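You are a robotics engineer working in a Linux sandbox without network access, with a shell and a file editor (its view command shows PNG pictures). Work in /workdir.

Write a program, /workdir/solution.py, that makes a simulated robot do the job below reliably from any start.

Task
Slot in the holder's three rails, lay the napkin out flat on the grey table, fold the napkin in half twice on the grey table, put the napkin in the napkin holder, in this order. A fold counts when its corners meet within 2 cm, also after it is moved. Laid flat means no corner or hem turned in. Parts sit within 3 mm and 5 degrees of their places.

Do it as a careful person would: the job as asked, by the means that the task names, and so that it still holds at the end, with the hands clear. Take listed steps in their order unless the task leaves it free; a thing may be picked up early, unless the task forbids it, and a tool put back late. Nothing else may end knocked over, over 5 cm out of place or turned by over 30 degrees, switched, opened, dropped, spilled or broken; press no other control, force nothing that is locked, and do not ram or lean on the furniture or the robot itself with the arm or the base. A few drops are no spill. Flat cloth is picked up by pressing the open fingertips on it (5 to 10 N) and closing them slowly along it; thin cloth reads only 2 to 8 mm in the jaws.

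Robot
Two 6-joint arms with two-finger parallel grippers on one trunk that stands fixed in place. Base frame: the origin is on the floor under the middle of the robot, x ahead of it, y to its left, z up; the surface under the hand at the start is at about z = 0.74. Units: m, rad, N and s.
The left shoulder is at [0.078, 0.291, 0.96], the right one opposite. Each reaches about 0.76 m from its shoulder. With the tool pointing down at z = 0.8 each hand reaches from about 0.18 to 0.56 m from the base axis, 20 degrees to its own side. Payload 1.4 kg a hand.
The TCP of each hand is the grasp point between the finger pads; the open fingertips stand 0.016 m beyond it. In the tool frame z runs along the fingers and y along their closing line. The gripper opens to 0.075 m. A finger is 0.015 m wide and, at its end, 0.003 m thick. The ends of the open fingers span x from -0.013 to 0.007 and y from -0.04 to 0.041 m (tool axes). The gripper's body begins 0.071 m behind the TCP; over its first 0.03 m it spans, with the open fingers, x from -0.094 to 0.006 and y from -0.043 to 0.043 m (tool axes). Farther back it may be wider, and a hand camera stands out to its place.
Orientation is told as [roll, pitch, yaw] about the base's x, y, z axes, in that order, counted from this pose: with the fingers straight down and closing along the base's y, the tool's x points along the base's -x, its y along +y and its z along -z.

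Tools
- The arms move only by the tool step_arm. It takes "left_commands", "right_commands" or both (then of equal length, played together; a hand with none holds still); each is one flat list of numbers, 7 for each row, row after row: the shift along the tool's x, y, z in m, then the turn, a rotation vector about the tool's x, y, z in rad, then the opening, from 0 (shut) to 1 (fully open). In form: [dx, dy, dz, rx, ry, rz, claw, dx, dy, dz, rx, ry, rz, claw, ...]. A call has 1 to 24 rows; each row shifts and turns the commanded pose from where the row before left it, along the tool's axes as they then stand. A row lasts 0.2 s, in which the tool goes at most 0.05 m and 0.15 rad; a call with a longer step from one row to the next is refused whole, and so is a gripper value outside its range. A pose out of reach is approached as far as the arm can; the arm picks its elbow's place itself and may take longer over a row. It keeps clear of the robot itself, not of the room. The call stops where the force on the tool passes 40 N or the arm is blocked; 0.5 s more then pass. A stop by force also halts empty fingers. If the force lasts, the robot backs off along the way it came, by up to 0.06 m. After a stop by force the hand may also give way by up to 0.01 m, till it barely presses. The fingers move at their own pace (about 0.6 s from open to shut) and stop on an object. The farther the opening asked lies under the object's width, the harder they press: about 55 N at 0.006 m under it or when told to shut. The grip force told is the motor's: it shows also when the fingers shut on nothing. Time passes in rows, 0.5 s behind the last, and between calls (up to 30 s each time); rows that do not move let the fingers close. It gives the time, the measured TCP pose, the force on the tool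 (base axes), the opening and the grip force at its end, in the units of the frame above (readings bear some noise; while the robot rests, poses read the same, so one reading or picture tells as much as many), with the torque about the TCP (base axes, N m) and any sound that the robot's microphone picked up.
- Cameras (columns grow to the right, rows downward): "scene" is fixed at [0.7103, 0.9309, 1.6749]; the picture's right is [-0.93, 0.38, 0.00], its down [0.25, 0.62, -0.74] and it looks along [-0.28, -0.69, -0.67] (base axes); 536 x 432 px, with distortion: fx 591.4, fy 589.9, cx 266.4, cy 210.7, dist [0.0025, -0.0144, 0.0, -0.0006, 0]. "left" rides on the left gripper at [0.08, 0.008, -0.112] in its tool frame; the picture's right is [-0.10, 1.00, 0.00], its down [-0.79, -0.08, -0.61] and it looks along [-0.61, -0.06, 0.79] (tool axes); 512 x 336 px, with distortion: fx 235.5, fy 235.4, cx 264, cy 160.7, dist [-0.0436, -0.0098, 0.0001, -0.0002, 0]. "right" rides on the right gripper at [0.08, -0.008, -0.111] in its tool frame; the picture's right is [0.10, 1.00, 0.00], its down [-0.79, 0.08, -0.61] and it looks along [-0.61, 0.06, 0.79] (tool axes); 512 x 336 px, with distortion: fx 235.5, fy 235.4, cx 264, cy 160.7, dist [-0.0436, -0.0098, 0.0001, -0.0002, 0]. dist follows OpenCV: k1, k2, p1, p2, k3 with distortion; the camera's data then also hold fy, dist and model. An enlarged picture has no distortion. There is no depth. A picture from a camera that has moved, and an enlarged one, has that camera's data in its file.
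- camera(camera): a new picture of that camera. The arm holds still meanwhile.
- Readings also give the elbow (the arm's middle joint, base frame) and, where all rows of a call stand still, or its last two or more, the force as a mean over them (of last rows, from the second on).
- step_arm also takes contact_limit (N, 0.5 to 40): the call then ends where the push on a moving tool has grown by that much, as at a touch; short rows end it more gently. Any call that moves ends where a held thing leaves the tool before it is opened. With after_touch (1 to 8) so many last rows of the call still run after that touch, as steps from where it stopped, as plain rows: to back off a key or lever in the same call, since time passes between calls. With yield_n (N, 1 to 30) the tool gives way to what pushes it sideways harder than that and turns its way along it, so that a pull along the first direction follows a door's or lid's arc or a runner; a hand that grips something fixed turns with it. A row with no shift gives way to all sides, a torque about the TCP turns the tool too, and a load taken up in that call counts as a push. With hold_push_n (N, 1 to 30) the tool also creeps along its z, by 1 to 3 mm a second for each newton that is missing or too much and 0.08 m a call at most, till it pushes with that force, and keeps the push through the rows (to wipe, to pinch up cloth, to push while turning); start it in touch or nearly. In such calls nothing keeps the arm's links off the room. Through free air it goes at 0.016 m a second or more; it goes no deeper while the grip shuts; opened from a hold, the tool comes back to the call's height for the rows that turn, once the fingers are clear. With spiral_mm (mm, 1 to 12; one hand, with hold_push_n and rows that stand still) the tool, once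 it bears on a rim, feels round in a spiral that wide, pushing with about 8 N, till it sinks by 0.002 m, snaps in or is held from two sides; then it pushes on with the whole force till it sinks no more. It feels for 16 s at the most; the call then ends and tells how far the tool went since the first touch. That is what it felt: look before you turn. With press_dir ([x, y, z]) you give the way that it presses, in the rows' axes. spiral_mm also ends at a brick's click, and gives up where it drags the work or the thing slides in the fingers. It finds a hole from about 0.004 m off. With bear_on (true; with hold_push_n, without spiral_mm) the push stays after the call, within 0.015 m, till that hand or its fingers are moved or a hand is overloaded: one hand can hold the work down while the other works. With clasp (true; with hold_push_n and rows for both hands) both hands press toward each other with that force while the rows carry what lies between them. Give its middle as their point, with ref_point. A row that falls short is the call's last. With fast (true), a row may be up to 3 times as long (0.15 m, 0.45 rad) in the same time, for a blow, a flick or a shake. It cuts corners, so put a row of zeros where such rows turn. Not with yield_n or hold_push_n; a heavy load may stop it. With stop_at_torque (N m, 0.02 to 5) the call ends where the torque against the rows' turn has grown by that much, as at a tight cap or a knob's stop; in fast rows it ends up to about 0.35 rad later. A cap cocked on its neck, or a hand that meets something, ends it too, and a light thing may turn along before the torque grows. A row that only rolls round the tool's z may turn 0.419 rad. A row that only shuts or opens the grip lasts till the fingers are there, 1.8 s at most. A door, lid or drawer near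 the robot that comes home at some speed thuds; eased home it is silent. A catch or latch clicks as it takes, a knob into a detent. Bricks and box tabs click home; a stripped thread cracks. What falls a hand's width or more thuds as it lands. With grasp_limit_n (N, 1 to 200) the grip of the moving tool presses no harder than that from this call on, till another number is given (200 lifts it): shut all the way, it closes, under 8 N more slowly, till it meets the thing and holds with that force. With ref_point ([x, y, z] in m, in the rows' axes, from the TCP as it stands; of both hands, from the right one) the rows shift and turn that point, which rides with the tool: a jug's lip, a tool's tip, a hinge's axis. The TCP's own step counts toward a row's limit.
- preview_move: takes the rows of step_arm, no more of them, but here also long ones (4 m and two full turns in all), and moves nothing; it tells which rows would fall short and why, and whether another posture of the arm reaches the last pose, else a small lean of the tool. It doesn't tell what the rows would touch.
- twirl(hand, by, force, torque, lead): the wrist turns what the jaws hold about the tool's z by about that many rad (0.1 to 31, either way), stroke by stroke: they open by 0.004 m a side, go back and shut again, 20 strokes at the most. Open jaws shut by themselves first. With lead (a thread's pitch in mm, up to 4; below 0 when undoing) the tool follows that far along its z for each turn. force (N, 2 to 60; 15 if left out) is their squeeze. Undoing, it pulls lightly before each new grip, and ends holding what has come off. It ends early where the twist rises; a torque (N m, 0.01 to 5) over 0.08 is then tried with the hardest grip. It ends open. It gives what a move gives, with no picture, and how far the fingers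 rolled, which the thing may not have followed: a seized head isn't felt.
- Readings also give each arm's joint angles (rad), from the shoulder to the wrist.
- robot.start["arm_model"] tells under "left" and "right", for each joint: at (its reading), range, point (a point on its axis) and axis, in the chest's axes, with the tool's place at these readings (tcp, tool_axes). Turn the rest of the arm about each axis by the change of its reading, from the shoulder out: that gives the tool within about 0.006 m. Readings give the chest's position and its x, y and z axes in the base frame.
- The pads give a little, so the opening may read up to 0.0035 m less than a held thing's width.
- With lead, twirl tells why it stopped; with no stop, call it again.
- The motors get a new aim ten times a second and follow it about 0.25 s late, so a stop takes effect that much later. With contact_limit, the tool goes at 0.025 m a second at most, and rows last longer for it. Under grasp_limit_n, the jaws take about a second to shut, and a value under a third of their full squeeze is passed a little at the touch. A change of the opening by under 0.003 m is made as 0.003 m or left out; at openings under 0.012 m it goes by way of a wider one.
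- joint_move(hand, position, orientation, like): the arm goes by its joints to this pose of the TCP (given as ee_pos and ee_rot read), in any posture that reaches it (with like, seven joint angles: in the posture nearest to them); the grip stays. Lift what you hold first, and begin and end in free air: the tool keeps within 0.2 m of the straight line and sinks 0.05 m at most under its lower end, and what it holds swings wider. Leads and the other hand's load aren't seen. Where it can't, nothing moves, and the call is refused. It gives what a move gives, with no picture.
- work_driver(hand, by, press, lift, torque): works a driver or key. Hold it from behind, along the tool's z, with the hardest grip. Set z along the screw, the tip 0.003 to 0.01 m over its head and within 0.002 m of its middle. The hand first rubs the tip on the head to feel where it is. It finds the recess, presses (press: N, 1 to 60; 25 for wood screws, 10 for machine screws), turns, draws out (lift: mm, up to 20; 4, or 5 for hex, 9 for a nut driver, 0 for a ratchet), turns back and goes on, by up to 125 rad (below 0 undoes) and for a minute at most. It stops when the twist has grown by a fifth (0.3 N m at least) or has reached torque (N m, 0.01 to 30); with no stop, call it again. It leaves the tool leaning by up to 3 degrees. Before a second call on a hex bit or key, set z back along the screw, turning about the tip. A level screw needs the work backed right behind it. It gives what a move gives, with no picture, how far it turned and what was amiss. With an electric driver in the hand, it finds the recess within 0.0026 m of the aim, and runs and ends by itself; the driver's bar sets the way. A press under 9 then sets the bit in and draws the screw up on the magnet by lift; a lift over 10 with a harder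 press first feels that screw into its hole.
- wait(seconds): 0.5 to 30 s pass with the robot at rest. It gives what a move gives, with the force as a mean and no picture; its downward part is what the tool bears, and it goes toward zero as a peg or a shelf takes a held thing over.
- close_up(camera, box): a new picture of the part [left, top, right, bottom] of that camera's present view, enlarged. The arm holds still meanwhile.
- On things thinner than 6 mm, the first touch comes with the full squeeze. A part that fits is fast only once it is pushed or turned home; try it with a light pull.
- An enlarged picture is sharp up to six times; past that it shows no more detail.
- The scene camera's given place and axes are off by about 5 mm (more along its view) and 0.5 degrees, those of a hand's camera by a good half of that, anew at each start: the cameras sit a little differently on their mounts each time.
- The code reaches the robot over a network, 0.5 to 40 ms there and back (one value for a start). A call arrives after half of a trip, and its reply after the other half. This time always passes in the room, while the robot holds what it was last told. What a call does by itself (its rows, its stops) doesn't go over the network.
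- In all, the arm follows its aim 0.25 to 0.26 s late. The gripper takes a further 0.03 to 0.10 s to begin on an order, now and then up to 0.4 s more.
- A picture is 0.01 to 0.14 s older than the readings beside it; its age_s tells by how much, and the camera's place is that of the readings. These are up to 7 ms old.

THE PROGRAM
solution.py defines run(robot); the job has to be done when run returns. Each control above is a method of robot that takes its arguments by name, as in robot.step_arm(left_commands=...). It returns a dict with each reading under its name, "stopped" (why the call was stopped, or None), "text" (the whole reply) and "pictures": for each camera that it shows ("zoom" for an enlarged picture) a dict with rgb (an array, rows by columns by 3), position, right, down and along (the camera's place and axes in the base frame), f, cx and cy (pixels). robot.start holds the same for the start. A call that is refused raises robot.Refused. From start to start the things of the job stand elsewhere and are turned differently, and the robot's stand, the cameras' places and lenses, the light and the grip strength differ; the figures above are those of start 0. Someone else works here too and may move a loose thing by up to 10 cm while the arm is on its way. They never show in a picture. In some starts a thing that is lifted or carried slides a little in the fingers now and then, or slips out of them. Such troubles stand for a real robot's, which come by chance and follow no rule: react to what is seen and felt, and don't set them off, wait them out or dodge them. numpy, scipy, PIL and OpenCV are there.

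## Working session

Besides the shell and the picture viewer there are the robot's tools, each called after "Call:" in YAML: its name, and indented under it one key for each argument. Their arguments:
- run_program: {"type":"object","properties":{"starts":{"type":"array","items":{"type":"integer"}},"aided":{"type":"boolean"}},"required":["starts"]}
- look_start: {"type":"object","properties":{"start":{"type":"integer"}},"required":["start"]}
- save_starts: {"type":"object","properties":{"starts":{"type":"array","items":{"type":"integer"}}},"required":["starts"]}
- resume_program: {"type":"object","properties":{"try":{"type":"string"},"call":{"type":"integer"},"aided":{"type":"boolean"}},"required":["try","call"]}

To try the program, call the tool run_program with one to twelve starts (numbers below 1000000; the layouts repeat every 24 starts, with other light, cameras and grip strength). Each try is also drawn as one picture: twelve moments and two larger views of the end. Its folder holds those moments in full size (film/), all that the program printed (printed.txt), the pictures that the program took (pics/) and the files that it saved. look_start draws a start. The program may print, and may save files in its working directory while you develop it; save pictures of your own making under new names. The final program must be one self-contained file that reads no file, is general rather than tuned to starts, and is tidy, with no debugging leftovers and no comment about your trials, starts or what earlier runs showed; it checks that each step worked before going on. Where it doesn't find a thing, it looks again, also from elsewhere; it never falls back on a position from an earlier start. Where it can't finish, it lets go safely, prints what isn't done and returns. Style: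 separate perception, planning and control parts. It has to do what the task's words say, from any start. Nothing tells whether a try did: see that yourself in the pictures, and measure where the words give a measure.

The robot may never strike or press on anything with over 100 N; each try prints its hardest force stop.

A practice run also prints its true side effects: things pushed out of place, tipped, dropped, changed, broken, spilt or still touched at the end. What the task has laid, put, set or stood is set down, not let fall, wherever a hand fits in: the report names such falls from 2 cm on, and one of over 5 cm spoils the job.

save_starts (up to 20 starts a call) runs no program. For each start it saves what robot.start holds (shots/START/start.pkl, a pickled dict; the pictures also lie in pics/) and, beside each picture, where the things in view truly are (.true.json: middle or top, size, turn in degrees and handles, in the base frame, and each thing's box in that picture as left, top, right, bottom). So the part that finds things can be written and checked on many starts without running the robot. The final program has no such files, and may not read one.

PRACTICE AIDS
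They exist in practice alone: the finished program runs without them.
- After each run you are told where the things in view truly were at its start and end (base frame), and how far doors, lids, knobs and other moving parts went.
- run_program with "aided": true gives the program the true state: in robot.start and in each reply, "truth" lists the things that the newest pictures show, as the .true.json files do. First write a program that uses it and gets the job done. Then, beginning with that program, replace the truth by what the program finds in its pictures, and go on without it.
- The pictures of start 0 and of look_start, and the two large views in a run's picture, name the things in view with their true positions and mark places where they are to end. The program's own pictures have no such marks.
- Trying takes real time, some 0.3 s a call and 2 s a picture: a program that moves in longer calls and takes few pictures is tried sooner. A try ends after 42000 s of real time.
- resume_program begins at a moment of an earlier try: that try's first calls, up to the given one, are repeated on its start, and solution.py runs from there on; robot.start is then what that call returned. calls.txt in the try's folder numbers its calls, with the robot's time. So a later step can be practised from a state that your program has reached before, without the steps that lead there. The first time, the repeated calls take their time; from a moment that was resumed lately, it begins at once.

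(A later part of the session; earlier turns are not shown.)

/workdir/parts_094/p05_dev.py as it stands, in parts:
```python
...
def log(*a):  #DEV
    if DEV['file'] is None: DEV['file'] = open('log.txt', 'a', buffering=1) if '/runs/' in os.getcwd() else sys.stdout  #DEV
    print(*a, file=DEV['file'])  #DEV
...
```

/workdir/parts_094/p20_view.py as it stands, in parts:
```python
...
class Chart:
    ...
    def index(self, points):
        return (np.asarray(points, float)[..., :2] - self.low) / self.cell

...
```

```bash
cd /workdir && cat parts/p74* parts/p00* parts/p05*
```

```text
class Spreader:
    """Lays the napkin out flat: takes two corners, lets it hang from them and draws it down on the table.

    A pinched hem keeps a curl toward its underside, and lands open only when that side comes up. So the hems are taken
    in turn, and every other round turns the napkin over."""

    HANG, FREE = 0.32, NAPKIN_SIDE - Grip.CREST - 0.031
    FULL_SPAN = 0.285
    ACROSS = direction(np.pi / 2)
    ROUNDS = 40

    def __init__(self, bench, shun=()):
        self.bench, self.rig, self.hands = bench, bench.rig, ClothHands(bench)
        self.shun, self.turn_over, self.slides = list(shun), False, 0

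    def lay_flat(self):
        """Gives the napkin as a sheet, once it lies flat."""
        bench, best, stale, stacked = self.bench, 0.0, 0, bool(self.shun)
        for _ in range(self.ROUNDS):
            DEV['round'] = _  #DEV
            sheet = bench.check_sheet(Pose(self.middle), SPREAD)
            if sheet is not None:
                checkpoint(bench, f'flat_{DEV["calls"]}')  #DEV
                return sheet
            DEV['tag'] = f'survey{_}'  #DEV
            napkin = bench.survey(self.middle)
            checkpoint(bench, f'round_{DEV["calls"]}')  #DEV
            if napkin is None or not napkin.found:
                raise Halt("the napkin was not found")
            share = napkin.area / NAPKIN_SIDE ** 2
            best, stale = (share, 0) if share > best + 0.04 else (best, stale + 1)
            log(f'AREA {share:.2f}')  #DEV
            afresh = stale > (5 if best < 0.75 else 11)
            self.try_once(napkin, Grip.NARROW if share < 0.62 and (stale % 2 or stacked) else Grip.WIDE, afresh)
            best, stacked = best * (not afresh), stacked and self.slides > 0
            stale -= self.slides > 0
        raise Halt("the napkin is not laid out flat")

    @property
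    def near(self):
        """How far ahead the near hem is to lie, for the left hand to reach the far one."""
        x, y, _ = self.bench.holder.p
        return max(np.interp(y, (0.15, 0.2), (0.22, 0.245)), x - TABLE_BEFORE + 0.008)

    @property
    def middle(self):
        return self.place(self.near + NAPKIN_SIDE / 2, 0.0)

    def place(self, x, height, width=NAPKIN_SIDE):
        """The middle of a hem that lies across the table, beside the holder."""
        return np.array([x, min(self.bench.holder.p[1] - BASE_HALF - 0.04, 0.04) - max(width, NAPKIN_SIDE) / 2, TABLE_Z + height])

    def aim(self, grips):
        """Hovers over the grips and finds their tips again from close by. Tells whether the cloth is still there."""
        self.bench.travel({grip.arm: hovering(grip.pose) for grip in grips}, JAW_TRAVEL)
        DEV['tag'] = 'hover'  #DEV
        for grip in grips:
            sight = Sight(self.rig.look(grip.arm.name))
            region = np.linalg.norm(TABLE_CHART.points(TABLE_Z) - grip.point, axis=-1) < 0.06
            near = [corner for corner in sight.corners(region)
                    if norm(corner.point - grip.corner.point) < 0.04 and corner.inward @ grip.corner.inward > 0.6]
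            corner = min(near, key=lambda c: c.flaw + 50 * norm(c.point - grip.corner.point), default=None)
            if corner is not None and corner.flaw < 3.5:
                log('  re-aim', grip.arm.name, ((corner.point - grip.corner.point) * 1000).round(), f'{grip.corner.flaw:.1f} -> {corner.flaw:.1f}')  #DEV
                corner.flaw = min(corner.flaw, grip.corner.flaw)
                grip.corner = corner
            if not grip.place(sight.cloth | ~sight.known & region, self.bench.holder):
                return False
        return True

    def take(self, grips):
        """Pinches the cloth at the grips. Gives those that hold it."""
        empty = grips
        for tilt in (0.0, 0.02, -0.02):
            if not empty or not self.aim(empty):
                break
            arms = self.hands.pinch({grip.arm: tilted(grip.pose, tilt) for grip in empty}, grips[0].opening,
                                    [grip.arm for grip in empty if grip.corner.flaw < 1.8])
            empty = [grip for grip in empty if grip.arm in arms]
        return [grip for grip in grips if grip not in empty]

    def tow(self, arm):
        """Lets the napkin hang from one hand and lays it down across the table."""
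        first, last = self.place(0.42, self.HANG) + 0.1 * self.ACROSS, self.place(0.42, 0.015) - 0.2 * self.ACROSS
        if arm is self.rig.left:
            first[1], last[1] = max(last[1], -0.22), first[1] + 0.03
        yaw = np.clip(tool_yaw(arm.goal), *np.sort([-1.6 * arm.side, 0.6 * arm.side]))
        self.rig.go(arm, arm.goal.shifted(max(0.0, TABLE_Z + 0.1 - arm.tip[2]) * UP))
        self.bench.rest([self.rig.other(arm)])
        self.bench.travel({arm: carry_pose(first, yaw)})
        self.rig.go(arm, carry_pose(last, yaw), speed=0.03)
        self.hands.let_go([arm], 0.04)

    def hang(self, grips, top):
        """Lifts both grips till the hem hangs across at top, and draws it taut. Gives the hands' yaws and span."""
        rig, hands = self.rig, self.hands
        begin = {grip.arm: tool_yaw(grip.pose) for grip in grips}
        yaws = {grip.arm: begin[grip.arm] + wrap(-grip.arm.side * np.pi / 2 - heading(grip.hem)) for grip in grips}
        line, middle = rig.left.tip - rig.right.tip, at_height((rig.left.tip + rig.right.tip) / 2, TABLE_Z + 0.12)
        span = min(norm(line) - 0.005, 0.33)
        rig.move({arm: Way(arm.goal.shifted(0.08 * UP)) for arm in yaws},
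                 *[hands.abreast({arm: begin[arm] + part * (yaws[arm] - begin[arm]) for arm in yaws}, middle + part * (top - middle),
                                 direction(heading(line) + part * wrap(np.pi / 2 - heading(line))), span + part * max(0.0, 0.18 - span))
                   for part in (0.25, 0.5, 0.75, 1.0)], speed=0.03)
        span = hands.stretch(yaws, top, self.ACROSS, max(span, 0.18), 0.4)
        zoom(rig, 'z-hang', top - 0.15 * UP, 0.2); log(f'HANG span {span:.3f} yaws {np.round(list(yaws.values()), 2)}')  #DEV
        return yaws, span

    def draw_down(self, yaws, span, stations):
        """Takes both hands through stations of x, height and tilt. Tells whether they still hold the napkin."""
        if len(self.hands.holding()) == 2:
            self.rig.move(*[self.hands.abreast(yaws, self.place(x, height, span + 0.025), self.ACROSS, span, tilt)
                            for x, height, tilt in stations], speed=0.025, free=False)
        return len(self.hands.holding()) == 2

    def lay(self, grips, sense):
        """Draws the hanging napkin down on the table, away from the robot (sense 1) or toward it (-1).

        Gives where each hand landed, or None if one lost it."""
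        if sense > 0:
            first, last, tilt = 0.205, self.near + self.FREE, 0.0
        else:
            first, last, tilt = self.near + 0.41, self.near + NAPKIN_SIDE - self.FREE - 0.03 * self.turn_over, 0.8
        yaws, span = self.hang(grips, self.place(first + 0.08 * sense, self.HANG))
        touched = (last - sense * (self.FREE - 0.03), self.FREE - 0.015, 0.7 * tilt)
        stations = [(first, self.FREE + 0.04, tilt), (first, self.FREE + 0.02, tilt), *np.linspace(touched, (last, 0.012, 0.45 * sense), 5)]
        if not self.draw_down(yaws, span, stations):
            return None
        ends, ahead = {arm: at_height(arm.tip, TABLE_Z) for arm in yaws}, sense * direction(0.0)
        poses = {arm: pinch_pose(arm, end + 0.04 * ahead, yaws[arm], 0.14, self.bench.holder)[0] for arm, end in ends.items()}
        if self.turn_over or None in poses.values() or not self.FULL_SPAN < span < NAPKIN_SIDE:
            log('  let go', [p is None for p in poses.values()])  #DEV
            self.hands.let_go(list(yaws))
        else:
            DEV['peep'] = 'judge' in DEV; peep(self.rig, 'landed', yaws); log('FIX')  #DEV
            self.hands.draw_out({arm: pose.shifted(-0.035 * ahead) for arm, pose in poses.items()}, ahead)
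            DEV['peep'] = False  #DEV
        return ends

    def try_once(self, napkin, opening, afresh):
        """Takes the napkin up and lays it down again; afresh, by one corner alone. Slides it nearer first where that pays."""
        bench, holder = self.bench, self.bench.holder
        hems = [] if afresh else likely_hems(napkin, self.shun)
        cost, grips = choose_grips(napkin, hems, bench.arms, holder, opening)
        log('  hems', [(round(c, 1), a.point[:2].round(2).tolist(), b.point[:2].round(2).tolist()) for c, a, b in hems[:3]], round(cost, 1))  #DEV
        if hems and cost > hems[0][0] + 1.2 and self.slides < 2:
            motion = bring_within_reach(napkin, *hems[0][1:], holder)
            if self.hands.slide(napkin.spots(unit(motion @ napkin.centre - napkin.centre)), motion):
                self.shun, self.slides = [(motion @ place, cost) for place, cost in self.shun], self.slides + 1
                return
        grips, self.slides = grips or choose_tow(napkin, bench.arms, holder, opening, self.shun), 0
        if not grips:
            raise Halt("the napkin lies out of reach")
        sense = 1 if len(grips) == 2 and trails_near(grips, napkin) != self.turn_over else -1
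        log('GRIPS', [(g.corner.point[:2].round(3).tolist(), round(g.corner.flaw, 1), round(float(g.cost), 2)) for g in grips], f"{'away' if sense > 0 else 'toward'}{'f' * self.turn_over}{'n' * (opening < .05)}{'*' * (len(grips) == 2 and hold_hem(grips))}:{corner_ids(grips)}")  #DEV
        bench.rest([self.rig.other(grips[0].arm)] if len(grips) == 1 else [])
        held = self.take(grips)
        if len(held) < len(grips) and (not held or napkin.area > 0.4 * NAPKIN_SIDE ** 2):
            log('TAKE failed')  #DEV
            for grip in held:
                self.hands.unpinch([grip.arm], opening)
            self.shun += [(grip.corner.point, 1.5) for grip in grips if grip not in held]
            return
        ends = self.lay(held, sense) if len(held) == 2 else None
        if ends is not None:
            self.shun, self.turn_over = [(end + [0.03 * sense, 0.0, 0.0], 2.0) for end in ends.values()], not self.turn_over
            return
        for arm in self.hands.holding():
            log('TOW')  #DEV
            self.tow(arm)
        self.shun, self.turn_over = [], False
"""Builds the napkin holder, spreads the napkin, folds it twice and puts it in the holder."""

import copy
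import itertools

import cv2
import numpy as np
from scipy import ndimage
from scipy.spatial.transform import Rotation

HANDS = ("left", "right")
TABLE_Z, TABLE_BEFORE = 0.74, 0.29
NEAREST_X = 0.21
STAND_FRONT, STAND_Z, STAND_HALF = 0.16, 0.82, 0.03

# The holder, measured from the middle of its underside.
BASE_HALF, BASE_TOP = 0.127, 0.008
MIRROR_HALF = 0.104
POST_AT, POST_HALF, POST_TOP = 0.115, 0.010, 0.038
CHEEK_TOP = 0.0275
PEARL_Z, PEARL_RADIUS = 0.0445, 0.007
PEARLS = np.array([[x, y, PEARL_Z] for x in (-POST_AT, POST_AT) for y in (-POST_AT, POST_AT)])

RAIL_LENGTH, RAIL_WIDTH, RAIL_HEIGHT = 0.208, 0.012, 0.024
RAIL_HALF = np.array([RAIL_LENGTH, RAIL_WIDTH, RAIL_HEIGHT]) / 2
LYING_HALF = RAIL_HALF[[0, 2, 1]]
DEBUG = {}  #DEV

JAW_TRAVEL = 0.075
FINGERTIP = np.array([-0.003, 0.0, 0.016])
FINGER_SHAPE = ((0.005, 0, 0.016), (0.005, 0.003, 0.016), (-0.010, 0, 0.016), (0.015, 0.016, -0.05),
                (0.017, 0.019, -0.069), (-0.05, 0, -0.069), (0.0, 0.019, -0.075))

NAPKIN_SIDE = 0.33
SPREAD, HALVED, QUARTERED = (NAPKIN_SIDE / np.array(parts) for parts in ((2, 2), (2, 4), (4, 4)))
import sys, os, time, pickle  #DEV
np.set_printoptions(precision=4, suppress=True, linewidth=190)  #DEV
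DEV = dict(pics=[], t0=time.time(), file=None, truth=None, tag='')  #DEV
def log(*a):  #DEV
    if DEV['file'] is None: DEV['file'] = open('log.txt', 'a', buffering=1) if '/runs/' in os.getcwd() else sys.stdout  #DEV
    print(*a, file=DEV['file'])  #DEV
def record(rig, camera, picture, reply, view):  #DEV
    watch()  #DEV
    DEV['truth'] = reply.get('truth', DEV['truth']); n = len(DEV['pics']); DEV['pics'].append(n)  #DEV
    os.makedirs('rec', exist_ok=True)  #DEV
    pic = dict(picture); pic['rgb'] = cv2.imencode('.png', picture['rgb'][..., ::-1])[1]  #DEV
    pickle.dump(dict(pic=pic, cam=camera, tag=DEV['tag'], grey=rig.grey[camera], truth=reply.get('truth'), fingers=np.packbits(view.fingers), cal=(view.pose.p, view.pose.R), tools={h: (a.pose.p, a.pose.R) for h, a in rig.arms.items()}, qs={h: a.q for h, a in rig.arms.items()}, lead={h: a.lead for h, a in rig.arms.items()}, lag={h: a.aim_q - a.q for h, a in rig.arms.items()}, r={k: v for k, v in rig.reply.items() if k not in ('pictures', 'text', 'truth')}), open(f'rec/{n:03d}.pkl', 'wb'))  #DEV
    log(f'  pic {n} {camera} {DEV["tag"]}')  #DEV
def trace(rig, chunks):  #DEV
    watch()  #DEV
    for l in rig.reply['text'].splitlines():  #DEV
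        if not l.startswith(('left_', 'right_', 'time_s', 'chest', 'left joints allow', 'right joints allow', 'truth', 'stops so far')): log('    TEXT', l[:300])  #DEV
    for a, c in chunks.items(): log(f"    t={rig.reply['time_s']:.1f} real={time.time()-DEV['t0']:.0f} {a.name[0]} n={len(c)} tip={(a.tip*1000).round(1)} miss={(a.miss*1000).round(1)} rot={np.degrees(rotvec(a.goal.R@a.pose.R.T)).round(1)} lag={((a.aim_q-a.q)*1000).round(0)} F={rig.reply[a.name+'_wrist_force']} w={a.width} gf={a.squeeze} {rig.reply['stopped'] or ''}")  #DEV
def truth(name): return [t for t in DEV['truth'] if t['name'] == name]  #DEV
def start_number(): return int(os.getcwd().split('start')[-1].split('_')[0])  #DEV
DEV['limit'] = 1500  #DEV
def watch():  #DEV
    if '/runs/' in os.getcwd() and time.time() - DEV['t0'] > DEV['limit']: raise KeyboardInterrupt('watchdog')  #DEV
class Counted:  #DEV
    def __init__(s, robot, n=0): s.r = robot; s.start = robot.start; s.Refused = robot.Refused; DEV['calls'] = n  #DEV
    def __getattr__(s, k):  #DEV
        def f(**kw): r = getattr(s.r, k)(**kw); DEV['calls'] += 1; return r  #DEV
        return f  #DEV
def checkpoint(b, name, **extra):  #DEV
    c = b.calibration; d = dict(start=b.rig.robot.start, calls=DEV['calls'], state=c.state, spread=c.spread, reply={k: v for k, v in b.rig.reply.items() if k != 'pictures'}, slotted=[(p.p, p.R) for p in b.slotted], extra=extra, arms={h: {k: getattr(a, k) for k in ('aim_q', 'goal_q', 'lead', 'push', 'opening', 'motors')} for h, a in b.rig.arms.items()})  #DEV
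    pickle.dump(d, open(f'ck_{name}.pkl', 'wb')); log('CHECKPOINT', name, 'call', DEV['calls'])  #DEV
def restore(cls, robot, file):  #DEV
    DEV['t0'] = time.time(); d = pickle.load(open(file, 'rb')); r = Counted(robot, d['calls']); r.start = d['start']; b = cls(r)  #DEV
    b.calibration = c = Calibration(b.arms, Pose()); c.state, c.spread = d['state'], d['spread']; b.rig.read(d['reply']); b.slotted = [Pose(*p) for p in d['slotted']]  #DEV
    for h, a in b.rig.arms.items():  #DEV
        a.__dict__.update(d['arms'][h]); a.calibrate(c.state[c.part[a]][:6], c.state[c.part[a]][6:])  #DEV
    return b, d['extra']  #DEV
def napkin_truth(tag=''):  #DEV
    for t in (truth('napkin') if DEV['truth'] else [])[:1]:  #DEV
        oc = np.array(t['own_corners']); log('NAPKIN', tag, 'open', t['lies_open'], 'top', t['top_z'], (oc * 1000).round().astype(int).tolist(), 'sides', (np.linalg.norm(oc - np.roll(oc, 1, 0), axis=1) * 1000).round())  #DEV
def rail_truth(rail, holder):  #DEV
    if not DEV['truth']: return  #DEV
    H = [t for t in truth('napkin holder') if 'centre' in t]; R = truth('rhinestone rail')  #DEV
    if not H or not R: return log('    truth: none')  #DEV
    H = flat_pose(at_height(H[0]['centre'], TABLE_Z), np.radians(H[0]['yaw'] + 90)); mine = holder.inverse() @ rail  #DEV
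    t = min(R, key=lambda t: norm(H.inverse() @ t['centre'] - mine.p))  #DEV
    log('    truth: rail', ((H.inverse() @ t['centre']) * 1000).round(), 'yaw', t['yaw'], 'tilt', t['tilt'], t['foot_top_z'], 'believed', (mine.p * 1000).round(1), round(np.degrees(mine.yaw), 1), 'holder', H.p[:2], round(np.degrees(H.yaw)))  #DEV
def rails_truth():  #DEV
    H = [t for t in truth('napkin holder') if 'centre' in t] if DEV['truth'] else []  #DEV
    if not H: return None  #DEV
    H = flat_pose(at_height(H[0]['centre'], TABLE_Z), np.radians(H[0]['yaw'] + 90))  #DEV
    return [((H.inverse() @ t['centre']) * 1000).round().astype(int).tolist() + [t['tilt']] for t in truth('rhinestone rail')]  #DEV
def zoom(rig, tag, point, reach=.2): DEV['tag'] = tag; rig.zoom(np.array(point), reach); napkin_truth(tag)  #DEV
def corners_true(): t = truth('napkin') if DEV['truth'] else []; return np.array(t[0]['own_corners']) if t else None  #DEV
def fold_truth(tag):  #DEV
    c = corners_true()  #DEV
    if c is not None: log(tag, 'xy gaps', np.sort(np.linalg.norm(c[:, None, :2] - c[None, :, :2], axis=-1)[np.triu_indices(4, 1)] * 1000).round())  #DEV
def peep(rig, tag, arms):  #DEV
    if DEV.get('peep') or not arms: DEV['tag'] = tag; [rig.look(c) for c in [a.name for a in arms] or ['scene']]  #DEV
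def corner_ids(grips):  #DEV
    c = corners_true(); d = [np.linalg.norm((c - g.corner.point)[:, :2], axis=1) for g in grips] if c is not None else []  #DEV
    return ''.join(str(e.argmin()) if e.min() < .03 else 'abcd'[e.argmin()] if e.min() < .07 else '-' for e in d)  #DEV
def hold_hem(grips): return all(grip.at_corner and abs(wrap(tool_yaw(grip.pose) - heading(grip.hem), np.pi)) < 0.4 for grip in grips)  #DEV
def hem_shot(rig, frames, tag):  #DEV
    f = frames[rig.left]; zoom(rig, 'z-' + tag, f @ [.1, -.08, .03], .16); DEV['tag'] = tag  #DEV
    if corners_true() is not None: log('HEM', tag, rig.left.width, rig.right.width, (f.inverse() @ np.array([*corners_true(), rig.left.tip, rig.right.tip]) * 1000).round().astype(int).tolist())  #DEV
```

```bash
cd /workdir && grep -h "RESYNC" runs/0[5-9]*/log.txt runs/1*/log.txt | head -30; cat t71.py; cat exp_full.py; cat expc.py; cat exp.py; cat build.py
```

```text
  RESYNC refused
  RESYNC right [ 2.  0.  4.  0. -2.  0.] 274.7 
  RESYNC left [ 2. -1. -2. -4.  0.  0.] 287.8 
  RESYNC right [0. 0. 0. 0. 0. 0.] 288.5 
  RESYNC left [ 2.  0. -2.  6. -2.  0.] 145.9 
  RESYNC left [ 1.  2. -2.  4.  0.  0.] 147.4 
  RESYNC left [ 2.  5.  1. -5.  2.  4.] 173.3 
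  RESYNC left [-2. -1.  0. -6. -2. -1.] 414.7 
  RESYNC right [ 2.  0.  2. -2.  0.  0.] 415.4 
  RESYNC left [ 2.  0. -4. -2.  0.  1.] 208.6 
  RESYNC right [ 0. -1.  0.  0.  0.  0.] 209.4 
  RESYNC left [ 0.  3. -5.  1.  0.  3.] 645.4 
  RESYNC right [ 2. -2.  0.  2.  2.  0.] 646.1 
  RESYNC left [ 2.  4. -3. -2.  2.  4.] 648.0 
  RESYNC right [2. 0. 0. 0. 2. 0.] 648.8 
  RESYNC left [  0.   5. -62.  22.   0.   0.] 662.2 
  RESYNC refused
  RESYNC right [ 2.  0.  2. -2.  0. -6.] 1033.7 
  RESYNC left [-2. -4.  5. -4.  0.  0.] 1059.6 
  RESYNC right [ 0. -2.  0.  2. -1.  0.] 1060.3 
  RESYNC refused
  RESYNC right [0. 0. 2. 0. 2. 2.] 1063.4 
  RESYNC left [-3. 12. 22.  5.  2. -5.] 1068.8 
  RESYNC right [-2.  9. -3.  5.  0.  0.] 1069.5 
  RESYNC left [ 0.  0.  2.  6. -2.  0.] 396.0 
  RESYNC refused
  RESYNC left [0. 0. 2. 0. 1. 0.] 398.0 
  RESYNC refused
  RESYNC refused
  RESYNC left [ 2.  3.  0.  0. -1.  0.] 406.5 
import glob,re,sys,numpy as np
B=np.array([-10, -27, -13, -16, -15, -18]);A=np.array([10, 20, 15, 13, 15, 18])
for d in sorted(glob.glob('runs/'+sys.argv[1])):
  LL=open(d+'/log.txt').readlines(); s=d[-3:]
  for h,n in (('l','left'),('r','right')):
    X=[]
    for i,l in enumerate(LL):
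        if l.startswith('  pic') and f' {n} ' in l and ('survey' in l or 'hover' in l or 'cal' in l):
            p=[x for x in LL[max(0,i-4):i] if f' {h} n=' in x]
            if p and 'stopped' not in p[-1]: X.append([float(v) for v in re.search(r'lag=\[([^\]]*)',p[-1]).group(1).split()])
    X=np.array(X); r=np.maximum(X/A,X/B); s+=f' | {h} n{len(X)} >1.6: {(r.max(1)>1.6).mean():.2f} >2.5: {(r.max(1)>2.5).mean():.2f} >4: {(r.max(1)>4).mean():.2f} first5 {r[:5].max(1).round(1)} p90 {np.percentile(r,90,axis=0).round(1)}'
  print(s)
def run(robot):
    DEV['limit']=1800; DEV['truth']=robot.start.get('truth'); b=Bench(Counted(robot)); k=start_number()
    def judge(b,sheet,layers):
        DEV['peep']=False; t=truth('napkin')
        if not t: return False
        c=corners_true(); sides=np.linalg.norm(c-np.roll(c,1,0),axis=1); gaps=np.sort(np.linalg.norm(c[:,None]-c[None],axis=-1)[np.triu_indices(4,1)])
        if layers>1:
            DEV['tag']=f'surveyL{layers:.0f}'; b.survey(sheet.frame.p)
            return gaps[1]<.025 if layers==2 else gaps[-1]<.035
        return t[0]['lies_open']>=.96 and sides.min()>.317
    DEV['judge']=judge
    try:
        b.find_holder(); checkpoint(b,'cal'); RailFitter(b).fit_all(); checkpoint(b,'rails')
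        for _ in range(3):
            f=Folder(b); q=f.fold_twice(Spreader(b).lay_flat())
            if q is not None: log('DONE',f.put_in_holder(q)); break
    except KeyboardInterrupt: log('watchdog')
    except Halt as e: log('HALT',e)
    except Exception:
        import traceback; log('ERROR',traceback.format_exc())
def scoop_axes(psi,th,side): return tool_axes(psi+side*np.pi/2,th*direction(psi))
def low_pose(low,axes,opening):
    up=axes[:,1]*np.sign(axes[2,1]); return tip_pose(low+(opening/2+0.003)*up,axes)
def guarded(f):
    def run(robot):
        try: f(robot)
        except KeyboardInterrupt: log('watchdog')
        except Exception:
            import traceback; log('ERROR',traceback.format_exc())
    return run
import glob
@guarded
def run(robot):
    b,extra=restore(Bench,robot,glob.glob(f'/workdir/runs/061_start{start_number()}/ck_flat_*.pkl')[0]); DEV['limit']=600; DEV['judge']=lambda *a:True
    f=Folder(b); s=b.check_sheet(flat_pose(Spreader(b).place(.44,0),0),SPREAD)
    s=f.halve(s); checkpoint(b,'half')
    if s: s=f.quarter(s); checkpoint(b,'quarter')
    if s: log('PUT',f.put_in_holder(s))
import sys,glob,re
src=''.join(open(f).read() for f in sorted(glob.glob('/workdir/parts/p[0-9]*.py')))
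if len(sys.argv)>1 and sys.argv[1]!='final':
    for a in sys.argv[1:]: src+='\n'+open(a).read()
else:
    src=''.join(l for l in src.splitlines(True) if not l.rstrip().endswith('#DEV'))
open('/workdir/solution.py','w').write(src); compile(src,'solution.py','exec'); print(len(src.splitlines()),'lines')
```

```bash
cd /workdir && cat parts/p32* parts/p30* && cat > t72.py <<'E'
import glob,re,sys,numpy as np
for d in sorted(sum([glob.glob('runs/'+g) for g in sys.argv[1].split(',')],[])):
  LL=open(d+'/log.txt').readlines()
  for i,l in enumerate(LL):
    if l.startswith('NAPKIN check1'):
        o=float(l.split()[3])
        if o<.93: continue
        s=[x for x in LL[i:i+4] if x.startswith('SHEET')]
        pic=[x for x in LL[max(0,i-3):i] if x.startswith('  pic')]
        print(d[5:], pic[-1].split()[1] if pic else '', o, 'top',l.split()[5], l[l.index('sides'):].strip(), s[0][5:s[0].index('place')] if s else None)
E
python t72.py '039*,043*,044*,050*,061*'
```

```text
class Sheet:
    """The napkin lying as a rectangle: frame is its middle, half its half sizes."""

    RIM = np.array([point for s in np.linspace(-1, 1, 12, endpoint=False) for point in ((s, -1), (1, s), (-s, 1), (-1, -s))])

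    def __init__(self, frame, half):
        self.frame, self.half = frame, np.array(half, float)

    @classmethod
    def around(cls, napkin, half, yaw):
        """The rectangle of these half sizes, the longer one first, that covers the napkin best, turned as near to yaw as can be."""
        box = cv2.boxPoints(cv2.minAreaRect(napkin.points[:, :2].astype(np.float32)))
        longer = max(box[1] - box[0], box[2] - box[1], key=norm)
        period = np.pi / 2 if half[0] == half[1] else np.pi
        return cls(flat_pose(at_height(box.mean(axis=0), TABLE_Z), yaw + wrap(heading(longer) - yaw, period)), half)

    def at(self, u, v):
        """The point at these parts of the half sizes."""
        return self.frame @ [u * self.half[0], v * self.half[1], 0.0]

    def outline_in(self, sight):
        local = self.frame.inverse() @ TABLE_CHART.points(TABLE_Z)
        points, seen = sight.outline((np.abs(local[..., :2]) < self.half + 0.02).all(axis=-1))
        return points[seen]

    def fitted(self, points, give=0.004):
        """The rectangle that fits outline points best. Its half sizes may give by about so much."""
        sheet = self
        for scale in (0.02, 0.01, 0.005, 0.003, 0.003):
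            local = (sheet.frame.inverse() @ points)[:, :2]
            axis = (np.abs(local) - sheet.half).argmax(axis=1)
            normal = np.eye(2)[axis] * np.sign(local)
            errors = (local * normal).sum(axis=1) - sheet.half[axis]
            slopes = np.c_[normal, local[:, 0] * normal[:, 1] - local[:, 1] * normal[:, 0], np.abs(normal)]
            weights = 1 / (1 + (errors / scale) ** 2) / 0.01 ** 2
            firm = 1 / np.square([0.03, 0.03, 0.3, give, give])
            step = np.linalg.solve(slopes.T @ (weights[:, None] * slopes) + np.diag(firm),
                                   slopes.T @ (weights * errors) + firm * np.r_[0, 0, 0, self.half - sheet.half])
            sheet = Sheet(sheet.frame @ flat_pose([step[0], step[1], 0.0], step[2]), sheet.half + step[3:])
        return sheet

    def faults(self, sight, points):
        """How far the cloth's outline strays from each point of the rim; nan where the picture doesn't show."""
        rim = np.array([self.at(u, v) for u, v in self.RIM])
        shown = ndimage.map_coordinates(ndimage.binary_erosion(sight.known, iterations=6), TABLE_CHART.index(rim).T, order=0)
        if len(points) == 0:
            return np.full(len(rim), np.nan)
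        gaps = np.linalg.norm(rim[:, None, :2] - points[None, :, :2], axis=-1).min(axis=1)
        return np.where(shown, gaps, np.nan)


def measure_sheet(sight, half, yaw, keep_out):
    """The cloth in a picture as a rectangle of about these half sizes, and its rim's faults. None if there is none."""
    napkin = Napkin([sight], keep_out)
    guess = Sheet.around(napkin, half, yaw) if napkin.found else None
    points = [] if guess is None else guess.outline_in(sight)
    if len(points) < 150:
        return None
    sheet = guess.fitted(points)
    return sheet, sheet.faults(sight, points)


# =============================================================================
# Perception: the napkin
# =============================================================================

TABLE_CHART = Chart((0.1, -0.75), (0.9, 0.5), 0.002)


class Corner:
    """A tip of the napkin's outline. flaw is small where it looks like one of its own corners, lying flat."""

    def __init__(self, point, inward, hems, flaw):
        self.point, self.inward, self.hems, self.flaw = point, inward, hems, flaw


class Sight:
    """What one picture shows of purple cloth, drawn on the table's plan."""

    def __init__(self, view, z=TABLE_Z + 0.001):
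        self.view, self.z = view, z
        points = TABLE_CHART.points(z)
        pixels = view.project(points)
        ahead = (points - view.pose.p) @ view.pose.R[:, 2] > 0.6 * np.linalg.norm(points - view.pose.p, axis=-1)
        self.known = ahead & view.shows(pixels, 2) & (view.sample(view.fingers, pixels) == 0)
        self.distance = np.where(self.known, np.linalg.norm(points - view.pose.p, axis=-1), np.inf)
        self.purple = view.sample(view.purple, pixels) * self.known
        self.light = view.sample(view.light, pixels)
        strong = self.purple[self.purple > 0.18]
        self.level = 0.5 * np.median(strong) if strong.size else 0.18
        cloth = cv2.morphologyEx((self.purple > self.level).astype(np.uint8), cv2.MORPH_OPEN, np.ones((2, 2), np.uint8))
        self.cloth = ndimage.binary_fill_holes(cloth)

    @property
    def rim(self):
        return self.cloth & ndimage.binary_dilation(self.known & ~self.cloth)

    def outline(self, region):
        """Points 1.5 mm apart round the cloth that lies in the region, and which of them are truly seen."""
        labels = ndimage.label(self.cloth)[0]
        counts = np.bincount(labels[region & self.cloth], minlength=1)
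        if counts.max() < 100:
            return np.zeros((0, 3)), np.zeros(0, bool)
        piece = labels == counts.argmax()
        near = ndimage.binary_dilation(piece, iterations=2)
        shade = np.where(ndimage.binary_erosion(piece), 2 * self.level, self.purple * near).astype(np.float32)
        fine = cv2.resize(shade, None, fx=3, fy=3, interpolation=cv2.INTER_LINEAR) > self.level
        ring = max(cv2.findContours(fine.astype(np.uint8), cv2.RETR_EXTERNAL, cv2.CHAIN_APPROX_NONE)[0], key=len)
        ring = ndimage.gaussian_filter1d((ring[:, 0, ::-1] - 1) / 3, 2, axis=0, mode="wrap")
        if cv2.contourArea(ring.astype(np.float32), True) < 0:
            ring = ring[::-1]
        run = np.r_[0, np.cumsum(np.linalg.norm(np.diff(ring, axis=0), axis=1))] * TABLE_CHART.cell
        ring = np.stack([np.interp(np.arange(0, run[-1], 0.0015), run, ring[:, i]) for i in (0, 1)], axis=1)
        seen = ndimage.binary_erosion(self.known, iterations=2)[tuple(np.round(ring).astype(int).T)]
        return TABLE_CHART.point(ring, self.z), seen

    def corners(self, region):
        points, seen = self.outline(region)
        if len(points) < 60:
            return []
        back, on = np.roll(points, 13, axis=0) - points, np.roll(points, -13, axis=0) - points
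        angles = np.arctan2(np.cross(on, back)[:, 2], (on * back).sum(axis=1)) % (2 * np.pi)
        tips = (angles == ndimage.minimum_filter1d(angles, 17, mode="wrap")) & (angles < np.radians(152))
        return [self.corner_at(points, i) for i in np.flatnonzero(tips)
                if seen.take(np.arange(i - 12, i + 13), mode="wrap").all()]

    def corner_at(self, points, index):
        """Fits the two hems that meet at this point of the outline."""
        hems, wobble = [], 0.0
        for sign in (1, -1):
            hem = points.take(index + sign * np.arange(3, 19), axis=0, mode="wrap")
            _, spread, axes = np.linalg.svd(hem - hem.mean(axis=0))
            hems.append((hem.mean(axis=0), axes[0] * np.sign(axes[0] @ (hem[-1] - hem[0]))))
            wobble += spread[1] / 4
        (first, one), (second, two) = hems
        angle, inward = np.arccos(np.clip(one @ two, -1, 1)), unit(one + two)
        meet = first + one * np.linalg.lstsq(np.c_[one, -two], second - first, rcond=None)[0][0]
        blunt = norm(meet - points[index])
        point = meet if blunt < 0.005 else points[index]
        wedge = np.array([point + a * one + b * two for a in np.linspace(0.005, 0.03, 7) for b in np.linspace(0.005, 0.03, 7)])
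        shading = ndimage.map_coordinates(self.light, TABLE_CHART.index(wedge).T, order=1).std()
        flaws = np.array([(angle - np.pi / 2) / 0.2, wobble / 0.001, blunt / 0.003, shading / 0.06])
        corner = Corner(point, inward, (one, two), norm(flaws))
        corner.flaws = flaws  #DEV
        return corner


class Napkin:
    """The napkin as several pictures show it together. found is False if none does."""

    def __init__(self, sights, keep_out=None):
        self.sights = sights
        nearest = np.argmin([sight.distance for sight in sights], axis=0)
        known = np.any([sight.known for sight in sights], axis=0)
        cloth = np.take_along_axis(np.array([sight.cloth for sight in sights]), nearest[None], axis=0)[0]
        labels = ndimage.label(cloth if keep_out is None else cloth & ~keep_out)[0]
        counts = np.bincount(labels[labels > 0], minlength=1)
        self.found = counts.max() * TABLE_CHART.cell ** 2 > 0.004
        if not self.found:
            return
        self.mask = ndimage.binary_fill_holes(labels == counts.argmax())
        self.points = TABLE_CHART.point(np.argwhere(self.mask), TABLE_Z)
        self.centre, self.area = self.points.mean(axis=0), len(self.points) * TABLE_CHART.cell ** 2
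        self.unseen = TABLE_CHART.point(np.argwhere(ndimage.binary_dilation(self.mask, iterations=6) & ~known & ~self.mask),
                                        TABLE_Z)
        self.corners = []
        for corner in sorted((c for sight in sights for c in sight.corners(self.mask)), key=lambda c: c.flaw):
            if all(norm(corner.point - other.point) > 0.025 for other in self.corners):
                self.corners.append(corner)

    def spots(self, toward):
        """Places where both open fingers stand well on the cloth, those ahead of its middle in this direction first."""
        depth = ndimage.distance_transform_edt(self.mask)[self.mask] * TABLE_CHART.cell
        inside = self.points[depth >= min(0.04, depth.max())]
        front = ((inside - self.centre) @ toward).max()
        return [inside[np.linalg.norm(inside - self.centre - part * front * toward, axis=1).argmin()] for part in (1.0, 0.7, 0.4, 0.0)]Traceback (most recent call last):
  File "/workdir/t72.py", line 10, in <module>
    print(d[5:], pic[-1].split()[1] if pic else '', o, 'top',l.split()[5], l[l.index('sides'):].strip(), s[0][5:s[0].index('place')] if s else None)
                                                                                                                ~~~~~~~~~~^^^^^^^^^
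ValueError: substring not found
```

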